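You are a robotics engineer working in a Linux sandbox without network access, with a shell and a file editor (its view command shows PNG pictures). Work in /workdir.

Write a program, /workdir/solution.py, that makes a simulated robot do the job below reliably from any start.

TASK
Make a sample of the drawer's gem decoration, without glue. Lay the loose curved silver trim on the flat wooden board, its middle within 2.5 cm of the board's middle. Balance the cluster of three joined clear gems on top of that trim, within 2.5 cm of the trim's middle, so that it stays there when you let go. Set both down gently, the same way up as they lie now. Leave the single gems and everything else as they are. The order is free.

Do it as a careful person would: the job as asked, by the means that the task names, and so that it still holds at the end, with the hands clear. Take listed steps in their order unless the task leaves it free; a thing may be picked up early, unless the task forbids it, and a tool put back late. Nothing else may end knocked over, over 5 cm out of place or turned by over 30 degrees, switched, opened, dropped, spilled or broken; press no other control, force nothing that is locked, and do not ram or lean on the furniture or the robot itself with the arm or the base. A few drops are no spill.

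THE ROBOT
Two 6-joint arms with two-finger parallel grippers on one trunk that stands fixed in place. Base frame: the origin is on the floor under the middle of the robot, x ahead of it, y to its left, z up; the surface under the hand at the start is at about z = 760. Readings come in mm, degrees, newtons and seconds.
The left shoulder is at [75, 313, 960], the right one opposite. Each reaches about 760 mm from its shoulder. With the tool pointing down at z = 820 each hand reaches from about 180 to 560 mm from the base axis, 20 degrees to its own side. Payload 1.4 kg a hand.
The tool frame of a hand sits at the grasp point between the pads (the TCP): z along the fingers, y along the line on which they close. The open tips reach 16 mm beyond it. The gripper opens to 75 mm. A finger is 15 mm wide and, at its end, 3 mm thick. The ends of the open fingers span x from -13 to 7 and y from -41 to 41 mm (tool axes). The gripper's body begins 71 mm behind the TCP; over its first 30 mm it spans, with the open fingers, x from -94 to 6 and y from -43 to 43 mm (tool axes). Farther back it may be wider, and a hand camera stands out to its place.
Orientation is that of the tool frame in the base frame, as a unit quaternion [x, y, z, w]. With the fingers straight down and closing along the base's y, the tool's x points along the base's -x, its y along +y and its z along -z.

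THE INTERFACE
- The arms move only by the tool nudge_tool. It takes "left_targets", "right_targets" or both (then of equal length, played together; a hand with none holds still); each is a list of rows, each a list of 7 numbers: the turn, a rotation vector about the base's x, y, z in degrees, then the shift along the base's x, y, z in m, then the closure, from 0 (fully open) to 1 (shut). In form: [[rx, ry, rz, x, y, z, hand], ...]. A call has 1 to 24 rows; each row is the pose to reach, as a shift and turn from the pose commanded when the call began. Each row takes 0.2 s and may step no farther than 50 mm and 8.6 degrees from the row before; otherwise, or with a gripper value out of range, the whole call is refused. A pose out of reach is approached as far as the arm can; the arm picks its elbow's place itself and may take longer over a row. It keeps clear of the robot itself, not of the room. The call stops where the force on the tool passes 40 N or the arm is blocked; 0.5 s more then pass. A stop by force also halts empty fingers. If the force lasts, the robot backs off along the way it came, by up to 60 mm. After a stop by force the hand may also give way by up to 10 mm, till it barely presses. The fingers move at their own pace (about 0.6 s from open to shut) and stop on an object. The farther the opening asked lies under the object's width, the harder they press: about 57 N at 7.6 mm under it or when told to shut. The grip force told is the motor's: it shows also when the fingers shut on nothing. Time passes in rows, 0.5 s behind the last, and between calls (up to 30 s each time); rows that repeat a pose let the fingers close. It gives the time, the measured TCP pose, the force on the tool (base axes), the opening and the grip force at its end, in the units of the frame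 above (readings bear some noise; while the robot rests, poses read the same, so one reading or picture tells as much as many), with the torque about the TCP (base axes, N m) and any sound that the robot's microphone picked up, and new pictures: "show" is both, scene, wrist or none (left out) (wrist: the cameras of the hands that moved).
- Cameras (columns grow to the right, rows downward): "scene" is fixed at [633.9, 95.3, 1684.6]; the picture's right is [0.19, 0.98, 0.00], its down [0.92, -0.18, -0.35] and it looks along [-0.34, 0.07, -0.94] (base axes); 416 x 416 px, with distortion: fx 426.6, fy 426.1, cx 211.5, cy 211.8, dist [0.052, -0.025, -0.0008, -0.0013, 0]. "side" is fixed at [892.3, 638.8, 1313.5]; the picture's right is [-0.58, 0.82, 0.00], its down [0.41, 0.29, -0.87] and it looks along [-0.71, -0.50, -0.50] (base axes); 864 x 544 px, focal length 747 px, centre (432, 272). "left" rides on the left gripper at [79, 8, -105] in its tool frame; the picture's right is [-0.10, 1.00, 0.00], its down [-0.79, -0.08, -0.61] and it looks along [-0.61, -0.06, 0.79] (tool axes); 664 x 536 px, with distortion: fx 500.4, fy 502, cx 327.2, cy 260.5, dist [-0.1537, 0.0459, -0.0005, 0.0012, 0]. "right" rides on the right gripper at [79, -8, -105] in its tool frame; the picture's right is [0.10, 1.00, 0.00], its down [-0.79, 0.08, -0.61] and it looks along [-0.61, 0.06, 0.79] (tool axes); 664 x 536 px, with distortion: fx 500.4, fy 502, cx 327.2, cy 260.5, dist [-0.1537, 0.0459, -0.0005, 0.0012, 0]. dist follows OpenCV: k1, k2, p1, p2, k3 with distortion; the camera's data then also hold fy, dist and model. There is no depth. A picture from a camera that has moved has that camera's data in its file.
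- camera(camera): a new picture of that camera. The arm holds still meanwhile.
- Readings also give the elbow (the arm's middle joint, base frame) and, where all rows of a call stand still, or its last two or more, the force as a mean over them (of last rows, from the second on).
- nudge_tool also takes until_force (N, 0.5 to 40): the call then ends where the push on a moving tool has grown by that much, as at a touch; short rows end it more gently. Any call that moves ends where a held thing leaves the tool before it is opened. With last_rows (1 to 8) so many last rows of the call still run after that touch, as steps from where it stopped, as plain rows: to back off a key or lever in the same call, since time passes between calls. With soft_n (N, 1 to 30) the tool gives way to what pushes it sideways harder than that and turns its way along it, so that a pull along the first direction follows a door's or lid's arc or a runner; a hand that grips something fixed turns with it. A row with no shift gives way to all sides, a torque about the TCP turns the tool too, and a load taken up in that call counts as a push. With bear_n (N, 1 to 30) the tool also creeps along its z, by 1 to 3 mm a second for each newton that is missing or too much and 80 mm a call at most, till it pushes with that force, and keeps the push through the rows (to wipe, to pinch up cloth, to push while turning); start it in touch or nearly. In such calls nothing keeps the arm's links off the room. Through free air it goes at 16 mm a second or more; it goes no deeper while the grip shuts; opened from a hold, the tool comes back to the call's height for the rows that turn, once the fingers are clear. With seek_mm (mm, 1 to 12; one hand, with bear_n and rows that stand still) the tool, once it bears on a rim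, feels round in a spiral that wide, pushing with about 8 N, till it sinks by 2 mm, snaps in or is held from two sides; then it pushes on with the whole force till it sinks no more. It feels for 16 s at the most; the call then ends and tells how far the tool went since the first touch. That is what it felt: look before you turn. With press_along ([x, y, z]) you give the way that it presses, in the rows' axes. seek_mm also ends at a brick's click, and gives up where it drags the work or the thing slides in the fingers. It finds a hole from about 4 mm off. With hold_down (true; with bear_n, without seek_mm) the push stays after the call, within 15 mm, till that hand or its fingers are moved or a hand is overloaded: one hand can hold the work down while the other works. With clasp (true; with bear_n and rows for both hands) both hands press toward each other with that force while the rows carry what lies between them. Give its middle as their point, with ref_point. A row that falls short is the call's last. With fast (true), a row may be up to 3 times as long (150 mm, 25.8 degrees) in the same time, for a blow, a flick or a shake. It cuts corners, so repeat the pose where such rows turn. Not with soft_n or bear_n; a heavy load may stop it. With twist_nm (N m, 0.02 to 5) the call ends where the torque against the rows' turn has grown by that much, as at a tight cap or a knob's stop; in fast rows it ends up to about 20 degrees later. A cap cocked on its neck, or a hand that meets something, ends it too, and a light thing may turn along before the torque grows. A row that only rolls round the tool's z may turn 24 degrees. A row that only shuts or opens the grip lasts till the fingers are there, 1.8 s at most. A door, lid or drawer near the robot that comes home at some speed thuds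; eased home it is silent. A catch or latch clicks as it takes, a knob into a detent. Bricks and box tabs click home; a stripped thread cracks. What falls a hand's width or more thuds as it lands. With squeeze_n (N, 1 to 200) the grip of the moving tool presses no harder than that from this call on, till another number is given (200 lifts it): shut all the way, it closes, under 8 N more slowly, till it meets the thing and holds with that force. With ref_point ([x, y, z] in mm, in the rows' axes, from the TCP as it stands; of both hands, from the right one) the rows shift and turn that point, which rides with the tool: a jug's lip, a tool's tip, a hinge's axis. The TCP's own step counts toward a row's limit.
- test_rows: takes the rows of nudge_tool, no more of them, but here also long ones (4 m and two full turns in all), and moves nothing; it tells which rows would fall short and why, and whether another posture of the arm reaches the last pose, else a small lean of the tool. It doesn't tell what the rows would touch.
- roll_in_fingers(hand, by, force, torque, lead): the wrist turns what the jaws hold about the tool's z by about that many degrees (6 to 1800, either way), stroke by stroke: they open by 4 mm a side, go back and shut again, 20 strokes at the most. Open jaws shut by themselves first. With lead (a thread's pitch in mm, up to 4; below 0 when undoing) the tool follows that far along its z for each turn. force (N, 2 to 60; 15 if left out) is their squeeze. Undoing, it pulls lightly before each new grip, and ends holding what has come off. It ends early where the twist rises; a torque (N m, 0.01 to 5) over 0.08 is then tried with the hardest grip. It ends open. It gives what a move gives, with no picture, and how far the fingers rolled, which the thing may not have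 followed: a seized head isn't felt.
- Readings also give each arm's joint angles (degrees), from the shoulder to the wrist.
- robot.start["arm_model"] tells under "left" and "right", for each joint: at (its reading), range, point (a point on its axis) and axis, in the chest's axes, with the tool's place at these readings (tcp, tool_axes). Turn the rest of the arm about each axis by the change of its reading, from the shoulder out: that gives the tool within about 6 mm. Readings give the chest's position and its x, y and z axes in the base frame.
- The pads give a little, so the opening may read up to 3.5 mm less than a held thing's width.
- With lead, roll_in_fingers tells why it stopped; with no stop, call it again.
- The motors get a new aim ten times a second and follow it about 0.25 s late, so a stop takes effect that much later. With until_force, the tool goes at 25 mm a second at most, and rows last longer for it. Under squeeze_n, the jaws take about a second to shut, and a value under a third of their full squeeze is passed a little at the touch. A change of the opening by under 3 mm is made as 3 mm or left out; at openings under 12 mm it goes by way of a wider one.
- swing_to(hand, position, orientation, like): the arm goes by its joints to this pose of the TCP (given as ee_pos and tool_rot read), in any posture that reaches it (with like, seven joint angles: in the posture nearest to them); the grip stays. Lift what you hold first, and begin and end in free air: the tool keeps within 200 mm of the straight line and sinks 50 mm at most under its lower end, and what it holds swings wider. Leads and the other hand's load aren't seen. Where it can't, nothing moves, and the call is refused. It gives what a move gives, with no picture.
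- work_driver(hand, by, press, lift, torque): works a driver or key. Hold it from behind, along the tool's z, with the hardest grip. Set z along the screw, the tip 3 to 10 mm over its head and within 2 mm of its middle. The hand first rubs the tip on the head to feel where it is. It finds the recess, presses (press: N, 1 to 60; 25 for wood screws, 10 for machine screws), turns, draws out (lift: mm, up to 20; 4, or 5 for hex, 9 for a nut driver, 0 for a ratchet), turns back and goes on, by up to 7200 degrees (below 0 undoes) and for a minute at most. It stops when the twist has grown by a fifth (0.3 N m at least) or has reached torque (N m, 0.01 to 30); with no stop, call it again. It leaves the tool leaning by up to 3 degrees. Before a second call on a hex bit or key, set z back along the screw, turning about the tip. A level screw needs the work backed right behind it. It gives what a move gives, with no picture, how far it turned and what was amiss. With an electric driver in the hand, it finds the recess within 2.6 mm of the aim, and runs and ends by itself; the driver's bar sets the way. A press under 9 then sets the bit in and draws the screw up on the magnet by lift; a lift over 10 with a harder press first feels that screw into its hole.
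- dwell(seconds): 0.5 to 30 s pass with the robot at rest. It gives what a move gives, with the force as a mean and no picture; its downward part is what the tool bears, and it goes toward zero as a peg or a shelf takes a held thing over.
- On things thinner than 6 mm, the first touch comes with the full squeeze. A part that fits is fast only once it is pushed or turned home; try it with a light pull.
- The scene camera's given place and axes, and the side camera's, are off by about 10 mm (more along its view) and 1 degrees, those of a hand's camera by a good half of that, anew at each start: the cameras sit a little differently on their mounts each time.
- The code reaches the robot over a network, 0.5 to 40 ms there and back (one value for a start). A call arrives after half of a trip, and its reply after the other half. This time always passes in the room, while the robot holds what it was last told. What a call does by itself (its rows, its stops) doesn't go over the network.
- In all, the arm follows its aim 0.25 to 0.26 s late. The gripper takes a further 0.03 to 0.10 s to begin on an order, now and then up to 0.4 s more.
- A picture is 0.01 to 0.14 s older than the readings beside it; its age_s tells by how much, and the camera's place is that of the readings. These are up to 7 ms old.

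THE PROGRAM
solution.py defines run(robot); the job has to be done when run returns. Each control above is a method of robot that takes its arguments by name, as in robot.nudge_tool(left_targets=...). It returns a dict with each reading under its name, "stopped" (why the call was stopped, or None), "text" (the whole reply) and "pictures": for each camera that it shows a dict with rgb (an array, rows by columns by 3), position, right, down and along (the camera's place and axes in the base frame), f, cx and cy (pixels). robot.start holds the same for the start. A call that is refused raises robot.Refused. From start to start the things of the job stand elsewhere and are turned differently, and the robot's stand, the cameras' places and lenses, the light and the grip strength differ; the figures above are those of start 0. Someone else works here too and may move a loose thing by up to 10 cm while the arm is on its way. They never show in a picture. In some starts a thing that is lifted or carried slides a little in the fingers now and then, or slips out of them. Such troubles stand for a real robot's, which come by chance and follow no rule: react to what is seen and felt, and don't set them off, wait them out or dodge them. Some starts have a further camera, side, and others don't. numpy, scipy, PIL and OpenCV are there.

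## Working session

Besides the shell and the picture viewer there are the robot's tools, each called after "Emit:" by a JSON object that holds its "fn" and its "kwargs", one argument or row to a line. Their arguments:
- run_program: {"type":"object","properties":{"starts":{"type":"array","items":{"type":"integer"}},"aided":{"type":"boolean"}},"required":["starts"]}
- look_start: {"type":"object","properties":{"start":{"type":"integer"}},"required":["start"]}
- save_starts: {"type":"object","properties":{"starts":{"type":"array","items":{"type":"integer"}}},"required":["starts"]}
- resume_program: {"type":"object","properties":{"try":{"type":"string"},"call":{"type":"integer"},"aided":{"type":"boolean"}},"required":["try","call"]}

Start 0 reads:
clock: 0.0
left_ee_pos: [236.9, 489.1, 1003.4]
left_tool_rot: [-0.002, 1.0, 0.005, -0.002]
left_ft_force: [-0.4, 0.7, -0.4]
left_moment: [0.05, -0.01, 0.01]
left_width: 75.0
left_gripper_force: 0.0
left_joint angles: [-40.3, 4.0, 0.0, 95.2, 80.6, 90.6, -40.1]
left_elbow: [89.1, 324.9, 1223.0]
right_ee_pos: [260.9, -75.4, 1007.9]
right_tool_rot: [-0.002, 1.0, 0.005, -0.002]
right_ft_force: [-0.1, -0.5, -0.6]
right_moment: [0.03, -0.01, 0.02]
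right_width: 75.0
right_gripper_force: 0.0
right_joint angles: [42.3, 13.4, 0.0, 83.3, 83.1, 89.5, 42.1]
right_elbow: [120.0, -244.9, 1217.0]
chest position: [-0.1, 0.0, 960.1]
chest axes: [[1.0, -0.0002, 0.0], [0.0002, 1.0, 0.0], [0.0, 0.0, 1.0]]
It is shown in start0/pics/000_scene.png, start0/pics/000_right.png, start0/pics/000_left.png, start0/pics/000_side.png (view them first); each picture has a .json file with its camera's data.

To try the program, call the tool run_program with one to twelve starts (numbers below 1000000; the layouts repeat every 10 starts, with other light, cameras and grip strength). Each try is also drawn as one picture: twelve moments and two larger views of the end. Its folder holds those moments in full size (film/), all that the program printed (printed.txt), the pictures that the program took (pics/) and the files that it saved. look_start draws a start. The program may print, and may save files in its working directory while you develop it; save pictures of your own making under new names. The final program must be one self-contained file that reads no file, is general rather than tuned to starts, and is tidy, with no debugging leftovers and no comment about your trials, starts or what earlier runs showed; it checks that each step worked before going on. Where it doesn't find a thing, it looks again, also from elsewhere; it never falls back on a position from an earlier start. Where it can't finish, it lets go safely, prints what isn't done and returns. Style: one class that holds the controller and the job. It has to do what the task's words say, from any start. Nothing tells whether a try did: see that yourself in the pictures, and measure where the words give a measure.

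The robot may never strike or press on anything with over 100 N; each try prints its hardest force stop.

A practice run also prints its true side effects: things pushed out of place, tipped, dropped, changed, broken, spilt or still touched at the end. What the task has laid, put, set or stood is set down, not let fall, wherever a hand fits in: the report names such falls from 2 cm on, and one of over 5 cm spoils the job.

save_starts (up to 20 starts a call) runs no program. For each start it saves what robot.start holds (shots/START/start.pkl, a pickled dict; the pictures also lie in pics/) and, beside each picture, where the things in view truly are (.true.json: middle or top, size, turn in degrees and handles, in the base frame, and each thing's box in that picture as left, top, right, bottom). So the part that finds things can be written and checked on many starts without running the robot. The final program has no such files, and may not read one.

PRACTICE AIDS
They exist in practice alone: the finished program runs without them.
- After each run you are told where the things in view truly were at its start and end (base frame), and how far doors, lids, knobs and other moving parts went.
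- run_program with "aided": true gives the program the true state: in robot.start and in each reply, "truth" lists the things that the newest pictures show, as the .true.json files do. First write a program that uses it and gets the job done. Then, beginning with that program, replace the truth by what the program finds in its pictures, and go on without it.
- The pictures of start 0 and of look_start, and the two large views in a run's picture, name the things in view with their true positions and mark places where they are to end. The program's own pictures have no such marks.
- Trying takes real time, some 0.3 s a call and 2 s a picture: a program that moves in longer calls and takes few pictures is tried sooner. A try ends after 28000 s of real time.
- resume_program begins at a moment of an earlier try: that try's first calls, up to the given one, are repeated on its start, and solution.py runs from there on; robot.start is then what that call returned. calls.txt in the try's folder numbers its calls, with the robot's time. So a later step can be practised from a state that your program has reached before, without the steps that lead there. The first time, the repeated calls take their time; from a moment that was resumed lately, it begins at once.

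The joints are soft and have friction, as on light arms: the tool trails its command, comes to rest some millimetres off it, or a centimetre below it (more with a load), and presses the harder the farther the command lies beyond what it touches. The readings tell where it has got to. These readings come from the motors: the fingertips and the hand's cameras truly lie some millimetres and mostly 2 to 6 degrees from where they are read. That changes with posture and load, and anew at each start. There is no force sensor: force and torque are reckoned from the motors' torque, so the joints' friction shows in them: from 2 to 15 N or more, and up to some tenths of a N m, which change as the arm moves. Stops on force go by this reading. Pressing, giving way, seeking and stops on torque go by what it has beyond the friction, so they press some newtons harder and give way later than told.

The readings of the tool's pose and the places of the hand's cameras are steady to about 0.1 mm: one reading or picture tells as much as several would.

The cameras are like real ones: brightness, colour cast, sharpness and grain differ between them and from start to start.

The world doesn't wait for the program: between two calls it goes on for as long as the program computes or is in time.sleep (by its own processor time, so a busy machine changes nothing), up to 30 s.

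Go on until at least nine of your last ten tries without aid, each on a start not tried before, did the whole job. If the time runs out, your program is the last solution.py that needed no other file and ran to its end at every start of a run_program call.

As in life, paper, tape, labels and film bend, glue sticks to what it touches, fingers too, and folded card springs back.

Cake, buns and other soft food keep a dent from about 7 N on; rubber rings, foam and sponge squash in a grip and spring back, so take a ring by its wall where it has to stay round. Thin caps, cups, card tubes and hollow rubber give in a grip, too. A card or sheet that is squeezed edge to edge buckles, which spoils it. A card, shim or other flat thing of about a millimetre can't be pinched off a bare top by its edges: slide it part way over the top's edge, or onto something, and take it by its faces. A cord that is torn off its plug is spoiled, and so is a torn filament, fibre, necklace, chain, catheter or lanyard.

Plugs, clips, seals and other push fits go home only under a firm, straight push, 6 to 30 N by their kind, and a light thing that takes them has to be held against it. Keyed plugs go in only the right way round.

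```bash
cd /workdir; ls -laR . | head -50; for f in start0/pics/*.json; do echo $f; cat $f; echo; done; nproc; free -g; python3 -V; pip list 2>/dev/null
```

```text
.:
total 16
drwxr-xr-x  4 agent agent 4096 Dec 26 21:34 .
drwxr-xr-x 22 root  root  4096 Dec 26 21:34 ..
drwxr-xr-x  2 agent agent 4096 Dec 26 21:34 pics
drwxr-xr-x  3 agent agent 4096 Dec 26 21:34 start0

./pics:
total 8
drwxr-xr-x 2 agent agent 4096 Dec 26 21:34 .
drwxr-xr-x 4 agent agent 4096 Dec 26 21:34 ..

./start0:
total 12
drwxr-xr-x 3 agent agent 4096 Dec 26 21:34 .
drwxr-xr-x 4 agent agent 4096 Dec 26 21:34 ..
drwxr-xr-x 2 agent agent 4096 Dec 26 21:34 pics

./start0/pics:
total 1804
drwxr-xr-x 2 agent agent   4096 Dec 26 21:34 .
drwxr-xr-x 3 agent agent   4096 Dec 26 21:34 ..
-rw-r--r-- 1 agent agent    276 Jan  1  1970 000_left.json
-rw-r--r-- 1 agent agent 470613 Jan  1  1970 000_left.png
-rw-r--r-- 1 agent agent    271 Jan  1  1970 000_right.json
-rw-r--r-- 1 agent agent 424262 Jan  1  1970 000_right.png
-rw-r--r-- 1 agent agent    272 Jan  1  1970 000_scene.json
-rw-r--r-- 1 agent agent 281362 Jan  1  1970 000_scene.png
-rw-r--r-- 1 agent agent    196 Jan  1  1970 000_side.json
-rw-r--r-- 1 agent agent 641396 Jan  1  1970 000_side.png
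start0/pics/000_left.json
{"position": [159.0, 496.2, 1110.2], "right": [0.0938, 0.9956, 0.0088], "down": [0.7896, -0.0797, 0.6084], "along": [0.6064, -0.0501, -0.7936], "f": 500.4, "cx": 327.2, "cy": 260.5, "fy": 502.0, "dist": [-0.1537, 0.0459, -0.0005, 0.0012, 0], "model": "radial", "age_s": 0.041}
start0/pics/000_right.json
{"position": [181.2, -84.9, 1113.4], "right": [-0.102, 0.9947, 0.0082], "down": [0.7888, 0.0759, 0.61], "along": [0.6061, 0.0686, -0.7924], "f": 500.4, "cx": 327.2, "cy": 260.5, "fy": 502.0, "dist": [-0.1537, 0.0459, -0.0005, 0.0012, 0], "model": "radial", "age_s": 0.04}
start0/pics/000_scene.json
{"position": [633.9, 95.3, 1684.6], "right": [0.1914, 0.9815, 0.0], "down": [0.9192, -0.1792, -0.3506], "along": [-0.3441, 0.0671, -0.9365], "f": 426.6, "cx": 211.5, "cy": 211.8, "fy": 426.1, "dist": [0.052, -0.025, -0.0008, -0.0013, 0], "model": "radial", "age_s": 0.057}
start0/pics/000_side.json
{"position": [892.3, 638.8, 1313.5], "right": [-0.5773, 0.8165, 0.0], "down": [0.4052, 0.2865, -0.8682], "along": [-0.7089, -0.5012, -0.4963], "f": 747.3, "cx": 432.0, "cy": 272.0, "age_s": 0.066}
2
               total        used        free      shared  buff/cache   available
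Mem:               3           0           3           0           0           3
Swap:              0           0           0
Python 3.13.15
```

View /workdir/start0/pics/000_scene.png

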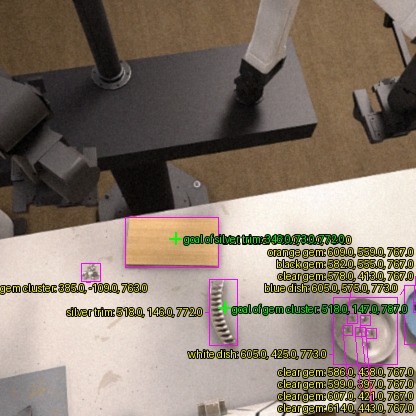

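View /workdir/start0/pics/000_right.png

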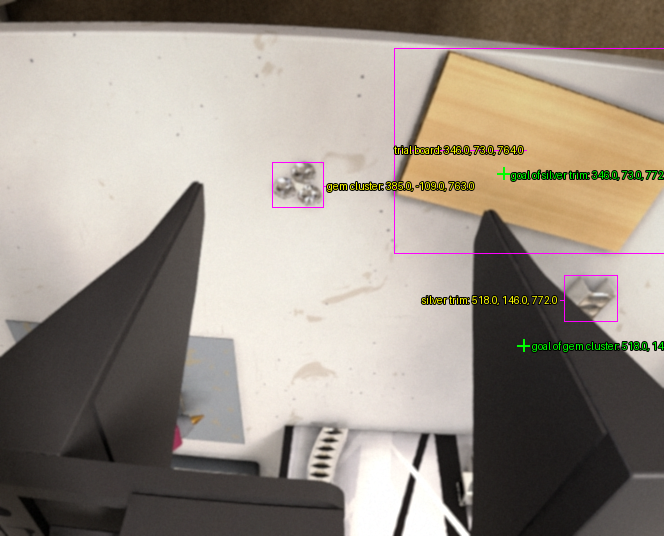

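View /workdir/start0/pics/000_left.png

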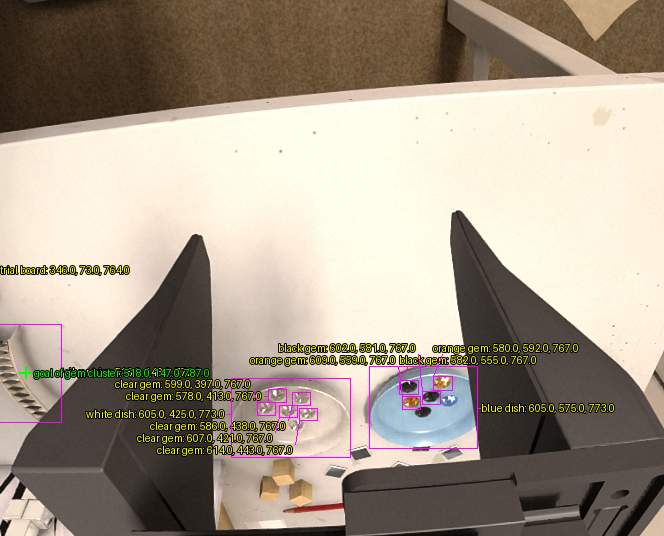

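View /workdir/start0/pics/000_side.png

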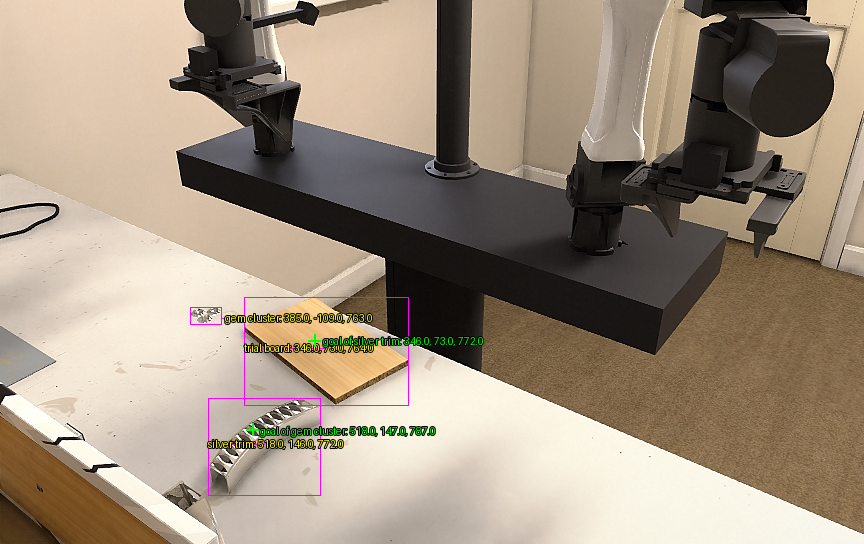

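Emit:
{"fn": "save_starts", "kwargs": {
  "starts": [0,1,2,3,4,5,6,7,8,9,10,11,12,13,14,15,16,17,18,19]
}}

```text
shots/0: start.pkl, pics/000_scene.true.json, pics/000_right.true.json, pics/000_left.true.json, pics/000_side.true.json
shots/1: start.pkl, pics/000_scene.true.json, pics/000_right.true.json, pics/000_left.true.json, pics/000_side.true.json
shots/2: start.pkl, pics/000_scene.true.json, pics/000_right.true.json, pics/000_left.true.json, pics/000_side.true.json
shots/3: start.pkl, pics/000_scene.true.json, pics/000_right.true.json, pics/000_left.true.json, pics/000_side.true.json
shots/4: start.pkl, pics/000_scene.true.json, pics/000_right.true.json, pics/000_left.true.json, pics/000_side.true.json
shots/5: start.pkl, pics/000_scene.true.json, pics/000_right.true.json, pics/000_left.true.json, pics/000_side.true.json
shots/6: start.pkl, pics/000_scene.true.json, pics/000_right.true.json, pics/000_left.true.json, pics/000_side.true.json
shots/7: start.pkl, pics/000_scene.true.json, pics/000_right.true.json, pics/000_left.true.json, pics/000_side.true.json
shots/8: start.pkl, pics/000_scene.true.json, pics/000_right.true.json, pics/000_left.true.json, pics/000_side.true.json
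shots/9: start.pkl, pics/000_scene.true.json, pics/000_right.true.json, pics/000_left.true.json, pics/000_side.true.json
shots/10: start.pkl, pics/000_scene.true.json, pics/000_right.true.json, pics/000_left.true.json, pics/000_side.true.json
shots/11: start.pkl, pics/000_scene.true.json, pics/000_right.true.json, pics/000_left.true.json, pics/000_side.true.json
shots/12: start.pkl, pics/000_scene.true.json, pics/000_right.true.json, pics/000_left.true.json, pics/000_side.true.json
shots/13: start.pkl, pics/000_scene.true.json, pics/000_right.true.json, pics/000_left.true.json, pics/000_side.true.json
shots/14: start.pkl, pics/000_scene.true.json, pics/000_right.true.json, pics/000_left.true.json, pics/000_side.true.json
shots/15: start.pkl, pics/000_scene.true.json, pics/000_right.true.json, pics/000_left.true.json, pics/000_side.true.json
shots/16: start.pkl, pics/000_scene.true.json, pics/000_right.true.json, pics/000_left.true.json, pics/000_side.true.json
shots/17: start.pkl, pics/000_scene.true.json, pics/000_right.true.json, pics/000_left.true.json, pics/000_side.true.json
shots/18: start.pkl, pics/000_scene.true.json, pics/000_right.true.json, pics/000_left.true.json, pics/000_side.true.json
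shots/19: start.pkl, pics/000_scene.true.json, pics/000_right.true.json, pics/000_left.true.json, pics/000_side.true.json
```

```bash
cd /workdir; ls -R shots/0 shots/1; cat shots/0/pics/000_scene.true.json; echo; python3 -c "
import pickle
s=pickle.load(open('shots/0/start.pkl','rb'))
for k,v in s.items():
    if k=='pictures':
        for c,p in v.items(): print(c,{a:(b if a!='rgb' else b.shape) for a,b in p.items()})
    else: print(k,':',v)
"
```

```text
shots/0:
pics
start.pkl

shots/0/pics:
000_left.json
000_left.png
000_left.true.json
000_right.json
000_right.png
000_right.true.json
000_scene.json
000_scene.png
000_scene.true.json
000_side.json
000_side.png
000_side.true.json

shots/1:
pics
start.pkl

shots/1/pics:
000_left.json
000_left.png
000_left.true.json
000_right.json
000_right.png
000_right.true.json
000_scene.json
000_scene.png
000_scene.true.json
000_side.json
000_side.png
000_side.true.json
{"time_s": 0.0, "things": [{"name": "silver trim", "centre": [518.0, 146.0, 772.0], "size": [42.0, 128.0, 24.0], "yaw": -90.0, "tilt": 0, "foot_top_z": [760.0, 784.0], "box": [209, 279, 237, 345]}, {"name": "trial board", "centre": [346.0, 73.0, 764.0], "size": [200.0, 110.0, 9.0], "yaw": -102.0, "tilt": 0, "foot_top_z": [760.0, 769.0], "box": [125, 217, 218, 267]}, {"name": "gem cluster", "centre": [385.0, -109.0, 763.0], "size": [40.0, 38.0, 6.0], "yaw": 135.0, "tilt": 0, "foot_top_z": [760.0, 766.0], "box": [81, 263, 100, 281]}, {"name": "clear gem", "centre": [578.0, 413.0, 767.0], "size": [20.0, 20.0, 6.0], "yaw": -137.0, "tilt": 0, "foot_top_z": [764.0, 769.0], "box": [347, 313, 357, 323]}, {"name": "black gem", "centre": [582.0, 555.0, 767.0], "size": [20.0, 20.0, 6.0], "yaw": 67.0, "tilt": 0, "foot_top_z": [764.0, 769.0], "box": [413, 302, 423, 312]}, {"name":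 "clear gem", "centre": [586.0, 438.0, 767.0], "size": [20.0, 20.0, 6.0], "yaw": 154.0, "tilt": 0, "foot_top_z": [764.0, 769.0], "box": [360, 315, 370, 325]}, {"name": "orange gem", "centre": [580.0, 592.0, 767.0], "size": [20.0, 20.0, 6.0], "yaw": 91.0, "tilt": 0, "foot_top_z": [764.0, 769.0]}, {"name": "white dish", "centre": [605.0, 425.0, 773.0], "size": [128.0, 125.0, 25.0], "yaw": -90.0, "tilt": 0, "foot_top_z": [760.0, 785.0], "box": [333, 297, 397, 364]}, {"name": "clear gem", "centre": [599.0, 397.0, 767.0], "size": [20.0, 20.0, 6.0], "yaw": -8.0, "tilt": 0, "foot_top_z": [764.0, 769.0], "box": [343, 325, 352, 335]}, {"name": "clear gem", "centre": [607.0, 421.0, 767.0], "size": [20.0, 20.0, 6.0], "yaw": -133.0, "tilt": 0, "foot_top_z": [764.0, 769.0], "box": [355, 327, 365, 336]}, {"name": "black gem", "centre": [602.0, 581.0, 767.0], "size": [20.0, 20.0, 6.0], "yaw": -136.0, "tilt": 0, "foot_top_z": [764.0, 769.0]}, {"name": "blue dish", "centre": [605.0, 575.0, 773.0], "size": [128.0, 125.0, 25.0], "yaw": -90.0, "tilt": 0, "foot_top_z": [760.0, 785.0], "box": [404, 285, 424, 344]}, {"name": "orange gem", "centre": [609.0, 559.0, 767.0], "size": [20.0, 20.0, 6.0], "yaw": -83.0, "tilt": 0, "foot_top_z": [764.0, 769.0], "box": [420, 316, 424, 325]}, {"name": "clear gem", "centre": [614.0, 443.0, 767.0], "size": [20.0, 20.0, 6.0], "yaw": -67.0, "tilt": 0, "foot_top_z": [764.0, 769.0], "box": [366, 328, 376, 338]}]}
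stopped : None
text : clock: 0.0
left_ee_pos: [236.9, 489.1, 1003.4]
left_tool_rot: [-0.002, 1.0, 0.005, -0.002]
left_ft_force: [-0.4, 0.7, -0.4]
left_moment: [0.05, -0.01, 0.01]
left_width: 75.0
left_gripper_force: 0.0
left_joint angles: [-40.3, 4.0, 0.0, 95.2, 80.6, 90.6, -40.1]
left_elbow: [89.1, 324.9, 1223.0]
right_ee_pos: [260.9, -75.4, 1007.9]
right_tool_rot: [-0.002, 1.0, 0.005, -0.002]
right_ft_force: [-0.1, -0.5, -0.6]
right_moment: [0.03, -0.01, 0.02]
right_width: 75.0
right_gripper_force: 0.0
right_joint angles: [42.3, 13.4, 0.0, 83.3, 83.1, 89.5, 42.1]
right_elbow: [120.0, -244.9, 1217.0]
chest position: [-0.1, 0.0, 960.1]
chest axes: [[1.0, -0.0002, 0.0], [0.0002, 1.0, 0.0], [0.0, 0.0, 1.0]]
clock : 0.0
left_ee_pos : [236.9, 489.1, 1003.4]
left_tool_rot : [-0.002, 1.0, 0.005, -0.002]
left_ft_force : [-0.4, 0.7, -0.4]
left_moment : [0.05, -0.01, 0.01]
left_width : 75.0
left_gripper_force : 0.0
left_joint angles : [-40.3, 4.0, 0.0, 95.2, 80.6, 90.6, -40.1]
left_elbow : [89.1, 324.9, 1223.0]
right_ee_pos : [260.9, -75.4, 1007.9]
right_tool_rot : [-0.002, 1.0, 0.005, -0.002]
right_ft_force : [-0.1, -0.5, -0.6]
right_moment : [0.03, -0.01, 0.02]
right_width : 75.0
right_gripper_force : 0.0
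right_joint angles : [42.3, 13.4, 0.0, 83.3, 83.1, 89.5, 42.1]
right_elbow : [120.0, -244.9, 1217.0]
chest position : [-0.1, 0.0, 960.1]
chest axes : [[1.0, -0.0002, 0.0], [0.0002, 1.0, 0.0], [0.0, 0.0, 1.0]]
scene {'position': array([ 633.9,   95.3, 1684.6]), 'right': array([0.1914, 0.9815, 0.    ]), 'down': array([ 0.9192, -0.1792, -0.3506]), 'along': array([-0.3441,  0.0671, -0.9365]), 'f': 426.6, 'cx': 211.5, 'cy': 211.8, 'fy': 426.1, 'dist': array([ 0.052 , -0.025 , -0.0008, -0.0013,  0.    ]), 'model': 'radial', 'age_s': 0.057, 'rgb': (416, 416, 3)}
right {'position': array([ 181.2,  -84.9, 1113.4]), 'right': array([-0.102 ,  0.9947,  0.0082]), 'down': array([0.7888, 0.0759, 0.61  ]), 'along': array([ 0.6061,  0.0686, -0.7924]), 'f': 500.4, 'cx': 327.2, 'cy': 260.5, 'fy': 502.0, 'dist': array([-0.1537,  0.0459, -0.0005,  0.0012,  0.    ]), 'model': 'radial', 'age_s': 0.04, 'rgb': (536, 664, 3)}
left {'position': array([ 159. ,  496.2, 1110.2]), 'right': array([0.0938, 0.9956, 0.0088]), 'down': array([ 0.7896, -0.0797,  0.6084]), 'along': array([ 0.6064, -0.0501, -0.7936]), 'f': 500.4, 'cx': 327.2, 'cy': 260.5, 'fy': 502.0, 'dist': array([-0.1537,  0.0459, -0.0005,  0.0012,  0.    ]), 'model': 'radial', 'age_s': 0.041, 'rgb': (536, 664, 3)}
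side {'position': array([ 892.3,  638.8, 1313.5]), 'right': array([-0.5773,  0.8165,  0.    ]), 'down': array([ 0.4052,  0.2865, -0.8682]), 'along': array([-0.7089, -0.5012, -0.4963]), 'f': 747.3, 'cx': 432.0, 'cy': 272.0, 'age_s': 0.066, 'rgb': (544, 864, 3)}
arm_model : {'left': {'at': [-40.28, 3.96, 0.0, 95.18, 80.6, 90.59, -40.1], 'range': [[-148.0, 173.0], [-88.0, 118.0], [0.0, 0.0], [2.0, 175.0], [-88.0, 88.0], [2.0, 178.0], [-118.0, 118.0]], 'point': [[60.0, 300.0, -40.9], [75.3, 312.9, 0.0], [75.3, 312.9, 0.0], [89.2, 324.7, 263.4], [281.0, 487.3, 283.7], [311.4, 513.0, 209.8], [281.1, 487.9, 174.4]], 'axis': [[0.0, 0.0, -1.0], [-0.6465, 0.7629, 0.0], [0.0, 0.0, 0.0], [-0.6465, 0.7629, 0.0], [-0.6465, 0.7629, 0.0], [0.7629, 0.6465, 0.0044], [0.0033, -0.0108, 0.9999]], 'slides': [False, False, False, False, False, False, False], 'tcp': [236.7, 489.1, 43.5], 'tool_axes': [[-1.0, -0.0032, 0.0033], [-0.0031, 0.9999, 0.0108], [-0.0033, 0.0108, -0.9999]]}, 'right': {'at': [42.3, 13.38, 0.0, 83.29, 83.09, 89.48, 42.08], 'range': [[-148.0, 173.0], [-88.0, 118.0], [0.0, 0.0], [2.0, 175.0], [-88.0, 88.0], [2.0, 178.0], [-118.0, 118.0]], 'point': [[60.0, -300.0, -40.9], [74.8, -286.5, 0.0], [74.8, -286.5, 0.0], [120.0, -245.4, 256.8], [305.1, -77.0, 288.0], [334.6, -50.2, 214.1], [305.3, -76.4, 178.7]], 'axis': [[0.0, 0.0, 1.0], [-0.673, 0.7397, 0.0], [0.0, 0.0, 0.0], [-0.673, 0.7397, 0.0], [-0.673, 0.7397, 0.0], [-0.7397, -0.6729, -0.0042], [-0.003, 0.0096, -1.0]], 'slides': [False, False, False, False, False, False, False], 'tcp': [260.9, -75.3, 47.8], 'tool_axes': [[-1.0, -0.0038, 0.003], [-0.0038, 0.9999, 0.0096], [-0.003, 0.0096, -1.0]]}}
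```

```bash
cd /workdir; cat > tab.py <<'E'
import json,glob,pickle,sys
import numpy as np
for s in range(20):
    th={}
    for f in glob.glob(f'shots/{s}/pics/*.true.json'):
        for t in json.load(open(f))['things']:
            th.setdefault(t['name'],t)
    st=pickle.load(open(f'shots/{s}/start.pkl','rb'))
    print(s,list(st['pictures']),st['left_ee_pos'],st['right_ee_pos'],st['chest position'], st['pictures']['scene']['position'])
    for n,t in th.items():
        if 'gem' in n and 'cluster' not in n: continue
        print('    ',n,t['centre'],t['size'],t['yaw'],t['tilt'],t['foot_top_z'])
E
python3 tab.py
python3 -c "
import pickle,numpy as np
from PIL import Image
ims=[pickle.load(open(f'shots/{s}/start.pkl','rb'))['pictures']['scene']['rgb'] for s in range(20)]
print([i.shape for i in ims])
for k in range(2):
  W=Image.new('RGB',(416*4,416*3))
  for i in range(10):
    W.paste(Image.fromarray(ims[k*10+i]),((i%4)*416,(i//4)*416))
  W.save(f'm_scene{k}.png')
"
```

```text
0 ['scene', 'right', 'left', 'side'] [236.9, 489.1, 1003.4] [260.9, -75.4, 1007.9] [-0.1, 0.0, 960.1] [ 633.9   95.3 1684.6]
     silver trim [518.0, 146.0, 772.0] [42.0, 128.0, 24.0] -90.0 0 [760.0, 784.0]
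     trial board [346.0, 73.0, 764.0] [200.0, 110.0, 9.0] -102.0 0 [760.0, 769.0]
     gem cluster [385.0, -109.0, 763.0] [40.0, 38.0, 6.0] 135.0 0 [760.0, 766.0]
     white dish [605.0, 425.0, 773.0] [128.0, 125.0, 25.0] -90.0 0 [760.0, 785.0]
     blue dish [605.0, 575.0, 773.0] [128.0, 125.0, 25.0] -90.0 0 [760.0, 785.0]
1 ['scene', 'right', 'left', 'side'] [292.3, 160.4, 986.4] [318.0, -98.0, 940.9] [0.2, 0.0, 959.9] [  75.    45.8 1648. ]
     silver trim [454.0, 16.0, 772.0] [42.0, 128.0, 24.0] -90.0 0 [760.0, 784.0]
     trial board [294.0, 199.0, 764.0] [200.0, 110.0, 9.0] 64.0 0 [760.0, 769.0]
     gem cluster [340.0, -181.0, 763.0] [40.0, 38.0, 6.0] -113.0 0 [760.0, 766.0]
[(416, 416, 3), (416, 416, 3), (416, 416, 3), (416, 416, 3), (416, 416, 3), (416, 416, 3), (416, 416, 3), (416, 416, 3), (416, 416, 3), (416, 416, 3), (416, 416, 3), (416, 416, 3), (416, 416, 3), (416, 416, 3), (416, 416, 3), (416, 416, 3), (416, 416, 3), (416, 416, 3), (416, 416, 3), (416, 416, 3)]Traceback (most recent call last):
  File "/workdir/tab.py", line 12, in <module>
    print('    ',n,t['centre'],t['size'],t['yaw'],t['tilt'],t['foot_top_z'])
                               ~^^^^^^^^
KeyError: 'size'
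```

View /workdir/m_scene0.png

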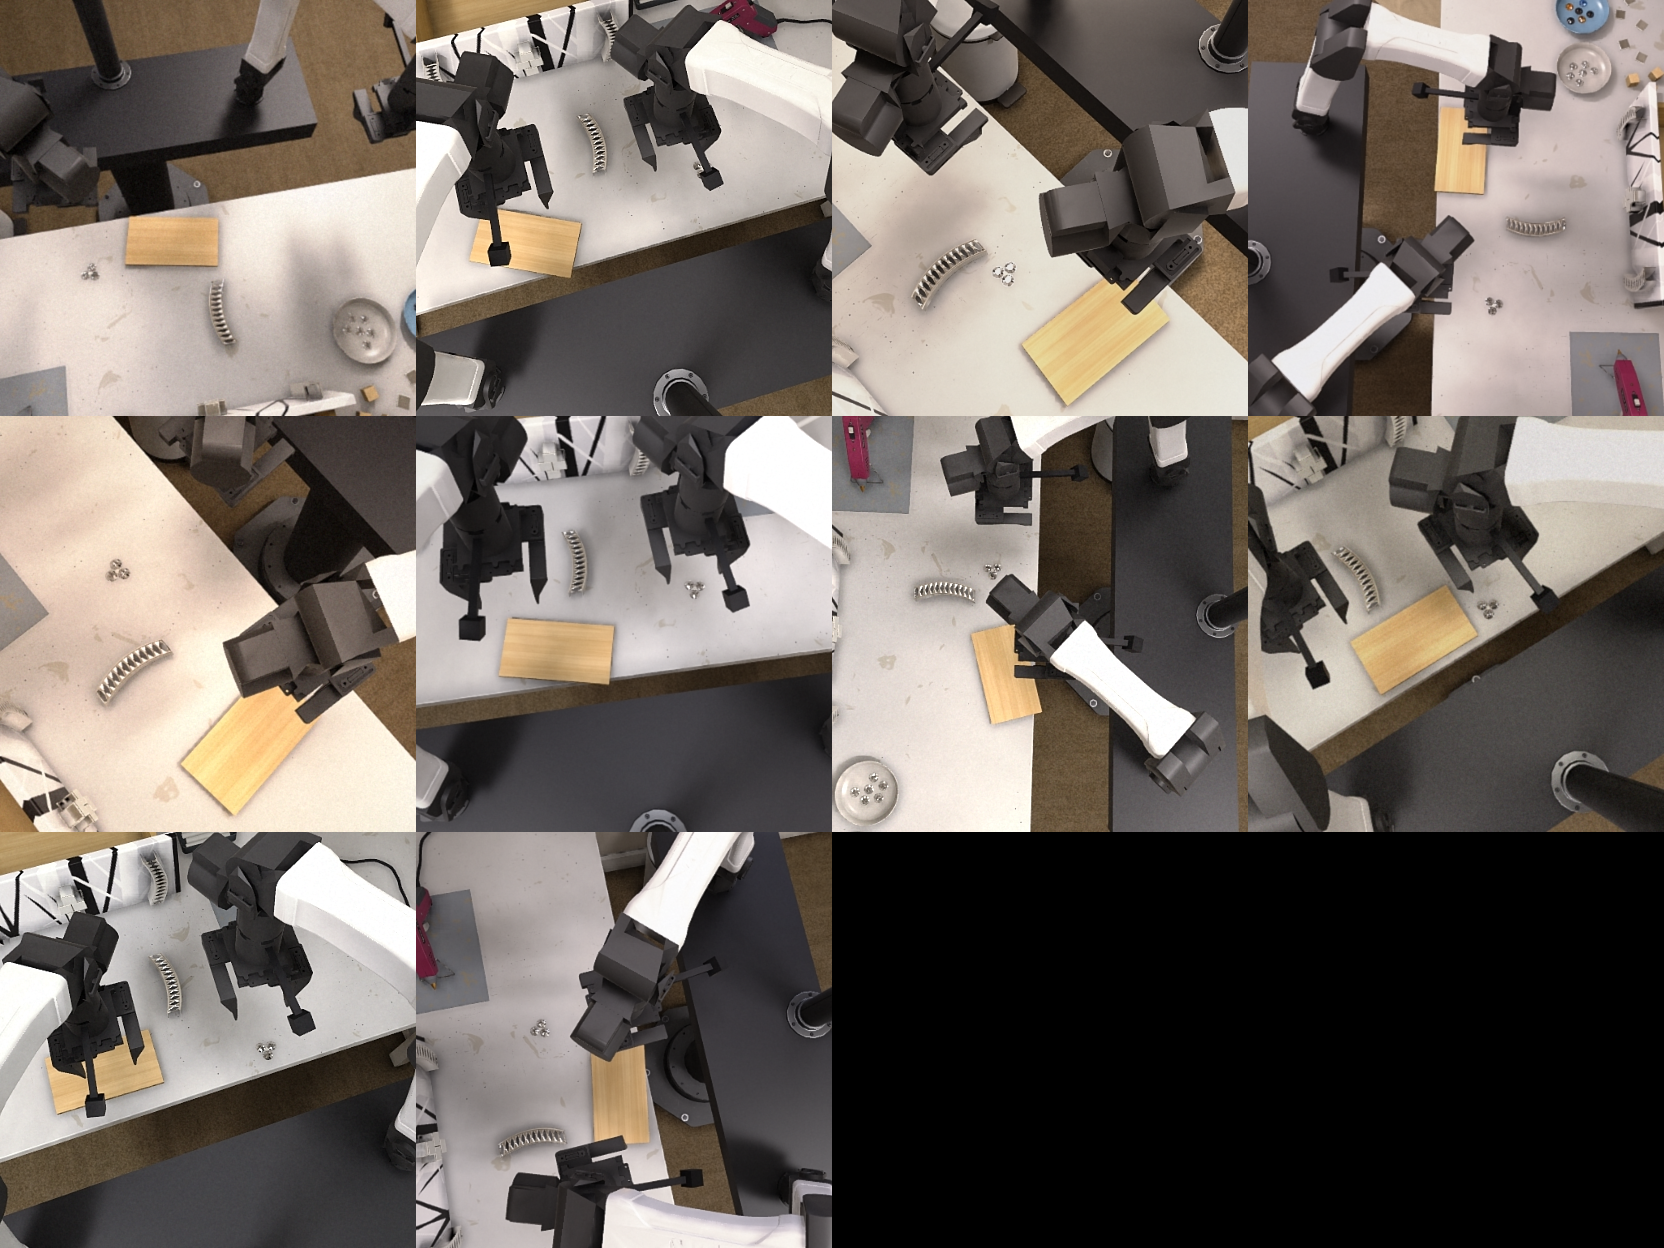

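```bash
cd /workdir; cat > tab.py <<'E'
import json,glob,pickle,sys
import numpy as np
for s in range(20):
    th={}
    for f in glob.glob(f'shots/{s}/pics/*.true.json'):
        for t in json.load(open(f))['things']:
            th.setdefault(t['name'],t)
    st=pickle.load(open(f'shots/{s}/start.pkl','rb'))
    print(s,list(st['pictures']),st['left_ee_pos'],st['right_ee_pos'],st['chest position'], st['pictures']['scene']['position'])
    for n,t in th.items():
        if 'gem' in n and 'cluster' not in n: continue
        if 'size' not in t: print('    ',t); continue
        print('    ',n,t['centre'],t['size'],t['yaw'],t['tilt'],t['foot_top_z'])
E
python3 tab.py
python3 -c "
import pickle,numpy as np
from PIL import Image
for c in ['left','right']:
  ims=[pickle.load(open(f'shots/{s}/start.pkl','rb'))['pictures'][c]['rgb'] for s in range(10)]
  W=Image.new('RGB',(664*3,536*3))
  for i in range(9):
    W.paste(Image.fromarray(ims[i+1]),((i%3)*664,(i//3)*536))
  W.save(f'm_{c}.png')
"
```

```text
0 ['scene', 'right', 'left', 'side'] [236.9, 489.1, 1003.4] [260.9, -75.4, 1007.9] [-0.1, 0.0, 960.1] [ 633.9   95.3 1684.6]
     silver trim [518.0, 146.0, 772.0] [42.0, 128.0, 24.0] -90.0 0 [760.0, 784.0]
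     trial board [346.0, 73.0, 764.0] [200.0, 110.0, 9.0] -102.0 0 [760.0, 769.0]
     gem cluster [385.0, -109.0, 763.0] [40.0, 38.0, 6.0] 135.0 0 [760.0, 766.0]
     white dish [605.0, 425.0, 773.0] [128.0, 125.0, 25.0] -90.0 0 [760.0, 785.0]
     blue dish [605.0, 575.0, 773.0] [128.0, 125.0, 25.0] -90.0 0 [760.0, 785.0]
1 ['scene', 'right', 'left', 'side'] [292.3, 160.4, 986.4] [318.0, -98.0, 940.9] [0.2, 0.0, 959.9] [  75.    45.8 1648. ]
     silver trim [454.0, 16.0, 772.0] [42.0, 128.0, 24.0] -90.0 0 [760.0, 784.0]
     trial board [294.0, 199.0, 764.0] [200.0, 110.0, 9.0] 64.0 0 [760.0, 769.0]
     gem cluster [340.0, -181.0, 763.0] [40.0, 38.0, 6.0] -113.0 0 [760.0, 766.0]
     {'name': 'glue gun switch', 'centre': [605.0, -302.0, 887.0], 'moves': 'slides', 'axis': [0.0, 0.81, -0.59], 'now': 0.0, 'shut_open': [0.0, 10.0]}
     hot glue gun [605.0, -328.0, 832.0] [238.0, 74.0, 142.0] 90.0 0 [761.0, 903.0]
     {'name': 'glue gun trigger', 'centre': [605.0, -330.0, 808.0], 'moves': 'slides', 'axis': [0.0, -0.81, 0.59], 'now': -0.0, 'shut_open': [0.0, 14.0]}
     silicone mat [605.0, -300.0, 761.0] [250.0, 190.0, 2.0] -90.0 0 [760.0, 762.0]
     white dish [555.0, 425.0, 773.0] [128.0, 125.0, 25.0] -90.0 0 [760.0, 785.0]
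2 ['scene', 'right', 'left', 'side'] [311.6, 121.6, 983.8] [357.6, -166.9, 941.2] [-0.0, -0.2, 959.9] [ 518.9  153.4 1598.9]
     silver trim [503.0, -60.0, 772.0] [42.0, 128.0, 24.0] -90.0 0 [760.0, 784.0]
     trial board [403.0, 164.0, 764.0] [200.0, 110.0, 9.0] -6.0 0 [760.0, 769.0]
     gem cluster [437.0, 3.0, 763.0] [40.0, 38.0, 6.0] -83.0 0 [760.0, 766.0]
     glue stick [655.0, -352.0, 893.0] [11.0, 11.0, 100.0] -90.0 126 [859.0, 927.0]
     hot glue gun [655.0, -328.0, 832.0] [238.0, 74.0, 142.0] 90.0 0 [761.0, 903.0]
     silicone mat [655.0, -300.0, 761.0] [250.0, 190.0, 2.0] -90.0 0 [760.0, 762.0]
3 ['scene', 'right', 'left', 'side'] [380.2, 271.7, 940.7] [270.5, -39.6, 962.3] [-0.0, -0.0, 959.8] [ 344.5 -127.  1989.7]
     silver trim [539.0, 98.0, 772.0] [42.0, 128.0, 24.0] -90.0 0 [760.0, 784.0]
     trial board [375.0, 275.0, 764.0] [200.0, 110.0, 9.0] 87.0 0 [760.0, 769.0]
     gem cluster [447.0, -76.0, 763.0] [40.0, 38.0, 6.0] -14.0 0 [760.0, 766.0]
     white dish [655.0, 475.0, 773.0] [128.0, 125.0, 25.0] -90.0 0 [760.0, 785.0]
4 ['scene', 'right', 'left', 'side'] [350.3, 185.4, 940.7] [265.4, -60.5, 981.4] [0.0, 0.1, 960.1] [ 539.8  176.1 1648. ]
     silver trim [564.0, 30.0, 772.0] [42.0, 128.0, 24.0] -90.0 0 [760.0, 784.0]
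     trial board [491.0, 230.0, 764.0] [200.0, 110.0, 9.0] -172.0 0 [760.0, 769.0]
     gem cluster [487.0, -112.0, 763.0] [40.0, 38.0, 6.0] 91.0 0 [760.0, 766.0]
5 ['scene', 'right', 'left', 'side'] [296.6, 153.0, 1008.9] [317.1, -105.4, 980.8] [0.0, -0.0, 960.1] [  54.1   22.5 1607. ]
     silver trim [451.0, 78.0, 772.0] [42.0, 128.0, 24.0] -90.0 0 [760.0, 784.0]
     trial board [283.0, 131.0, 764.0] [200.0, 110.0, 9.0] 78.0 0 [760.0, 769.0]
     gem cluster [373.0, -145.0, 763.0] [40.0, 38.0, 6.0] 18.0 0 [760.0, 766.0]
     glue stick [605.0, -352.0, 893.0] [11.0, 11.0, 100.0] -90.0 126 [859.0, 927.0]
     hot glue gun [605.0, -328.0, 832.0] [238.0, 74.0, 142.0] 90.0 0 [761.0, 903.0]
     {'name': 'glue gun trigger', 'centre': [605.0, -330.0, 808.0], 'moves': 'slides', 'axis': [0.0, -0.81, 0.59], 'now': -0.0, 'shut_open': [0.0, 14.0]}
     silicone mat [605.0, -300.0, 761.0] [250.0, 190.0, 2.0] -90.0 0 [760.0, 762.0]
     white dish [555.0, 425.0, 773.0] [128.0, 125.0, 25.0] -90.0 0 [760.0, 785.0]
6 ['scene', 'right', 'left', 'side'] [260.9, 78.5, 1017.8] [343.3, -194.2, 940.3] [0.0, -0.2, 960.0] [ 329.7  174.7 1973.5]
     silver trim [520.0, -49.0, 772.0] [42.0, 128.0, 24.0] -90.0 0 [760.0, 784.0]
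     trial board [382.0, 122.0, 764.0] [200.0, 110.0, 9.0] 105.0 0 [760.0, 769.0]
     gem cluster [421.0, -100.0, 763.0] [40.0, 38.0, 6.0] -175.0 0 [760.0, 766.0]
     {'name': 'glue gun switch', 'centre': [705.0, -352.0, 887.0], 'moves': 'slides', 'axis': [0.0, 0.81, -0.59], 'now': 0.0, 'shut_open': [0.0, 10.0]}
     glue stick [705.0, -402.0, 893.0] [11.0, 11.0, 100.0] -90.0 126 [859.0, 927.0]
     hot glue gun [705.0, -378.0, 832.0] [238.0, 74.0, 142.0] 90.0 0 [761.0, 903.0]
     {'name': 'glue gun trigger', 'centre': [705.0, -380.0, 808.0], 'moves': 'slides', 'axis': [0.0, -0.81, 0.59], 'now': -0.0, 'shut_open': [0.0, 14.0]}
     silicone mat [705.0, -350.0, 761.0] [250.0, 190.0, 2.0] -90.0 0 [760.0, 762.0]
7 ['scene', 'right', 'left', 'side'] [334.1, 209.1, 940.1] [270.5, -39.8, 966.4] [-0.1, 0.1, 960.0] [ 113.4   95.  1637.2]
     silver trim [436.0, 126.0, 772.0] [42.0, 128.0, 24.0] -90.0 0 [760.0, 784.0]
     trial board [290.0, 100.0, 764.0] [200.0, 110.0, 9.0] -90.0 0 [760.0, 769.0]
     gem cluster [269.0, -46.0, 763.0] [40.0, 38.0, 6.0] 2.0 0 [760.0, 766.0]
     white dish [555.0, 425.0, 773.0] [128.0, 125.0, 25.0] -90.0 0 [760.0, 785.0]
     wooden block [670.0, 400.0, 772.0] [22.0, 22.0, 24.0] -80.0 0 [760.0, 784.0]
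8 ['scene', 'right', 'left', 'side'] [315.8, 103.7, 941.0] [309.2, -127.3, 1008.3] [0.1, 0.0, 960.0] [  81.5   36.6 1638.5]
     silver trim [497.0, -34.0, 772.0] [42.0, 128.0, 24.0] -90.0 0 [760.0, 784.0]
     trial board [367.0, 131.0, 764.0] [200.0, 110.0, 9.0] -91.0 0 [760.0, 769.0]
     gem cluster [308.0, -173.0, 763.0] [40.0, 38.0, 6.0] -98.0 0 [760.0, 766.0]
     hot glue gun [655.0, -328.0, 832.0] [238.0, 74.0, 142.0] 90.0 0 [761.0, 903.0]
9 ['scene', 'right', 'left', 'side'] [344.9, 195.7, 940.8] [267.4, -57.4, 974.1] [0.2, 0.0, 959.8] [ 343.6   96.3 1645.9]
     silver trim [519.0, 124.0, 772.0] [42.0, 128.0, 24.0] -90.0 0 [760.0, 784.0]
     trial board [333.0, 70.0, 764.0] [200.0, 110.0, 9.0] 81.0 0 [760.0, 769.0]
     gem cluster [471.0, -95.0, 763.0] [40.0, 38.0, 6.0] 100.0 0 [760.0, 766.0]
     white dish [605.0, 425.0, 773.0] [128.0, 125.0, 25.0] -90.0 0 [760.0, 785.0]
10 ['scene', 'right', 'left', 'side'] [281.2, 178.5, 1003.0] [313.6, -110.6, 941.2] [0.1, 0.0, 960.1] [ 619.   -31.1 1596.7]
     silver trim [518.0, 146.0, 772.0] [42.0, 128.0, 24.0] -90.0 0 [760.0, 784.0]
     trial board [346.0, 73.0, 764.0] [200.0, 110.0, 9.0] -102.0 0 [760.0, 769.0]
     gem cluster [385.0, -109.0, 763.0] [40.0, 38.0, 6.0] 135.0 0 [760.0, 766.0]
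     hot glue gun [655.0, -328.0, 832.0] [238.0, 74.0, 142.0] 90.0 0 [761.0, 903.0]
     silicone mat [655.0, -300.0, 761.0] [250.0, 190.0, 2.0] -90.0 0 [760.0, 762.0]
11 ['scene', 'right', 'left', 'side'] [290.4, 163.7, 1016.0] [259.9, -79.6, 1004.7] [-0.0, -0.2, 960.0] [ 519.7  611.7 2298.6]
     silver trim [454.0, 16.0, 772.0] [42.0, 128.0, 24.0] -90.0 0 [760.0, 784.0]
     trial board [294.0, 199.0, 764.0] [200.0, 110.0, 9.0] 64.0 0 [760.0, 769.0]
     gem cluster [340.0, -181.0, 763.0] [40.0, 38.0, 6.0] -113.0 0 [760.0, 766.0]
     white dish [555.0, 425.0, 773.0] [128.0, 125.0, 25.0] -90.0 0 [760.0, 785.0]
     glue stick [605.0, -352.0, 893.0] [11.0, 11.0, 100.0] -90.0 126 [859.0, 927.0]
12 ['scene', 'right', 'left', 'side'] [255.5, 93.4, 1015.1] [303.4, -138.9, 977.0] [0.2, 0.2, 960.0] [ 487.7  -14.3 1620.1]
     silver trim [503.0, -60.0, 772.0] [42.0, 128.0, 24.0] -90.0 0 [760.0, 784.0]
     trial board [403.0, 164.0, 764.0] [200.0, 110.0, 9.0] -6.0 0 [760.0, 769.0]
     gem cluster [437.0, 3.0, 763.0] [40.0, 38.0, 6.0] -83.0 0 [760.0, 766.0]
     {'name': 'glue gun switch', 'centre': [655.0, -302.0, 887.0], 'moves': 'slides', 'axis': [0.0, 0.81, -0.59], 'now': 0.0, 'shut_open': [0.0, 10.0], 'box': [437, 102, 444, 110]}
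     glue stick [655.0, -352.0, 893.0] [11.0, 11.0, 100.0] -90.0 126 [859.0, 927.0]
     hot glue gun [655.0, -328.0, 832.0] [238.0, 74.0, 142.0] 90.0 0 [761.0, 903.0]
     {'name': 'glue gun trigger', 'centre': [655.0, -330.0, 808.0], 'moves': 'slides', 'axis': [0.0, -0.81, 0.59], 'now': -0.0, 'shut_open': [0.0, 14.0]}
     silicone mat [655.0, -300.0, 761.0] [250.0, 190.0, 2.0] -90.0 0 [760.0, 762.0]
13 ['scene', 'right', 'left', 'side'] [273.3, 192.5, 1022.5] [271.0, -35.2, 940.5] [-0.0, -0.1, 960.1] [ 494.2  365.  1618.8]
     silver trim [539.0, 98.0, 772.0] [42.0, 128.0, 24.0] -90.0 0 [760.0, 784.0]
     trial board [375.0, 275.0, 764.0] [200.0, 110.0, 9.0] 87.0 0 [760.0, 769.0]
     gem cluster [447.0, -76.0, 763.0] [40.0, 38.0, 6.0] -14.0 0 [760.0, 766.0]
14 ['scene', 'right', 'left', 'side'] [303.9, 137.5, 967.1] [317.2, -100.5, 941.0] [0.0, 0.1, 960.0] [ 478.4   35.9 1655.9]
     silver trim [564.0, 30.0, 772.0] [42.0, 128.0, 24.0] -90.0 0 [760.0, 784.0]
     trial board [491.0, 230.0, 764.0] [200.0, 110.0, 9.0] -172.0 0 [760.0, 769.0]
     gem cluster [487.0, -112.0, 763.0] [40.0, 38.0, 6.0] 91.0 0 [760.0, 766.0]
     {'name': 'glue gun switch', 'centre': [705.0, -252.0, 887.0], 'moves': 'slides', 'axis': [0.0, 0.81, -0.59], 'now': 0.0, 'shut_open': [0.0, 10.0], 'box': [78, 210, 87, 220]}
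     glue stick [705.0, -302.0, 893.0] [11.0, 11.0, 100.0] -90.0 126 [859.0, 927.0]
     hot glue gun [705.0, -278.0, 832.0] [238.0, 74.0, 142.0] 90.0 0 [761.0, 903.0]
     {'name': 'glue gun trigger', 'centre': [705.0, -280.0, 808.0], 'moves': 'slides', 'axis': [0.0, -0.81, 0.59], 'now': -0.0, 'shut_open': [0.0, 14.0]}
15 ['scene', 'right', 'left', 'side'] [363.4, 155.7, 941.1] [310.7, -116.8, 965.6] [-0.1, -0.0, 960.1] [  74.6  -29.1 1610.3]
     silver trim [451.0, 78.0, 772.0] [42.0, 128.0, 24.0] -90.0 0 [760.0, 784.0]
     trial board [283.0, 131.0, 764.0] [200.0, 110.0, 9.0] 78.0 0 [760.0, 769.0]
     gem cluster [373.0, -145.0, 763.0] [40.0, 38.0, 6.0] 18.0 0 [760.0, 766.0]
     white dish [555.0, 425.0, 773.0] [128.0, 125.0, 25.0] -90.0 0 [760.0, 785.0]
     hot glue gun [605.0, -328.0, 832.0] [238.0, 74.0, 142.0] 90.0 0 [761.0, 903.0]
     {'name': 'glue gun trigger', 'centre': [605.0, -330.0, 808.0], 'moves': 'slides', 'axis': [0.0, -0.81, 0.59], 'now': -0.0, 'shut_open': [0.0, 14.0]}
     silicone mat [605.0, -300.0, 761.0] [250.0, 190.0, 2.0] -90.0 0 [760.0, 762.0]
     trimmed drawer [807.0, 100.0, 841.0] [450.0, 367.0, 161.0] -90.0 0 [760.0, 921.0]
16 ['scene', 'right', 'left', 'side'] [319.4, 94.2, 941.5] [358.6, -164.8, 940.7] [-0.0, 0.0, 960.0] [ 929.5  -68.1 1345.7]
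     silver trim [520.0, -49.0, 772.0] [42.0, 128.0, 24.0] -90.0 0 [760.0, 784.0]
     trial board [382.0, 122.0, 764.0] [200.0, 110.0, 9.0] 105.0 0 [760.0, 769.0]
     gem cluster [421.0, -100.0, 763.0] [40.0, 38.0, 6.0] -175.0 0 [760.0, 766.0]
     {'name': 'glue gun switch', 'centre': [705.0, -352.0, 887.0], 'moves': 'slides', 'axis': [0.0, 0.81, -0.59], 'now': 0.0, 'shut_open': [0.0, 10.0], 'box': [74, 86, 83, 95]}
     hot glue gun [705.0, -378.0, 832.0] [238.0, 74.0, 142.0] 90.0 0 [761.0, 903.0]
     glue stick [705.0, -402.0, 893.0] [11.0, 11.0, 100.0] -90.0 126 [859.0, 927.0]
     {'name': 'glue gun trigger', 'centre': [705.0, -380.0, 808.0], 'moves': 'slides', 'axis': [0.0, -0.81, 0.59], 'now': -0.0, 'shut_open': [0.0, 14.0], 'box': [105, 126, 111, 139]}
     silicone mat [705.0, -350.0, 761.0] [250.0, 190.0, 2.0] -90.0 0 [760.0, 762.0]
17 ['scene', 'right', 'left', 'side'] [338.5, 202.3, 940.3] [271.1, -37.0, 940.3] [-0.0, 0.1, 960.1] [  52.   185.7 1973.1]
     silver trim [436.0, 126.0, 772.0] [42.0, 128.0, 24.0] -90.0 0 [760.0, 784.0]
     trial board [290.0, 100.0, 764.0] [200.0, 110.0, 9.0] -90.0 0 [760.0, 769.0]
     gem cluster [269.0, -46.0, 763.0] [40.0, 38.0, 6.0] 2.0 0 [760.0, 766.0]
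     white dish [555.0, 425.0, 773.0] [128.0, 125.0, 25.0] -90.0 0 [760.0, 785.0]
     wooden block [670.0, 400.0, 772.0] [22.0, 22.0, 24.0] -80.0 0 [760.0, 784.0]
18 ['scene', 'right', 'left', 'side'] [260.2, 79.4, 984.7] [309.5, -126.3, 1002.5] [0.1, 0.2, 960.1] [ 268.   172.9 2012.9]
     silver trim [497.0, -34.0, 772.0] [42.0, 128.0, 24.0] -90.0 0 [760.0, 784.0]
     trial board [367.0, 131.0, 764.0] [200.0, 110.0, 9.0] -91.0 0 [760.0, 769.0]
     gem cluster [308.0, -173.0, 763.0] [40.0, 38.0, 6.0] -98.0 0 [760.0, 766.0]
     {'name': 'glue gun switch', 'centre': [655.0, -302.0, 887.0], 'moves': 'slides', 'axis': [0.0, 0.81, -0.59], 'now': 0.0, 'shut_open': [0.0, 10.0]}
     glue stick [655.0, -352.0, 893.0] [11.0, 11.0, 100.0] -90.0 126 [859.0, 927.0]
     hot glue gun [655.0, -328.0, 832.0] [238.0, 74.0, 142.0] 90.0 0 [761.0, 903.0]
     {'name': 'glue gun trigger', 'centre': [655.0, -330.0, 808.0], 'moves': 'slides', 'axis': [0.0, -0.81, 0.59], 'now': -0.0, 'shut_open': [0.0, 14.0]}
19 ['scene', 'right', 'left', 'side'] [328.8, 222.2, 940.5] [321.5, -91.0, 940.5] [0.1, 0.0, 959.9] [ 500.5   70.9 1626. ]
     silver trim [519.0, 124.0, 772.0] [42.0, 128.0, 24.0] -90.0 0 [760.0, 784.0]
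     trial board [333.0, 70.0, 764.0] [200.0, 110.0, 9.0] 81.0 0 [760.0, 769.0]
     gem cluster [471.0, -95.0, 763.0] [40.0, 38.0, 6.0] 100.0 0 [760.0, 766.0]
     white dish [605.0, 425.0, 773.0] [128.0, 125.0, 25.0] -90.0 0 [760.0, 785.0]
     hot glue gun [655.0, -328.0, 832.0] [238.0, 74.0, 142.0] 90.0 0 [761.0, 903.0]
     {'name': 'glue gun trigger', 'centre': [655.0, -330.0, 808.0], 'moves': 'slides', 'axis': [0.0, -0.81, 0.59], 'now': -0.0, 'shut_open': [0.0, 14.0]}
     silicone mat [655.0, -300.0, 761.0] [250.0, 190.0, 2.0] -90.0 0 [760.0, 762.0]
```

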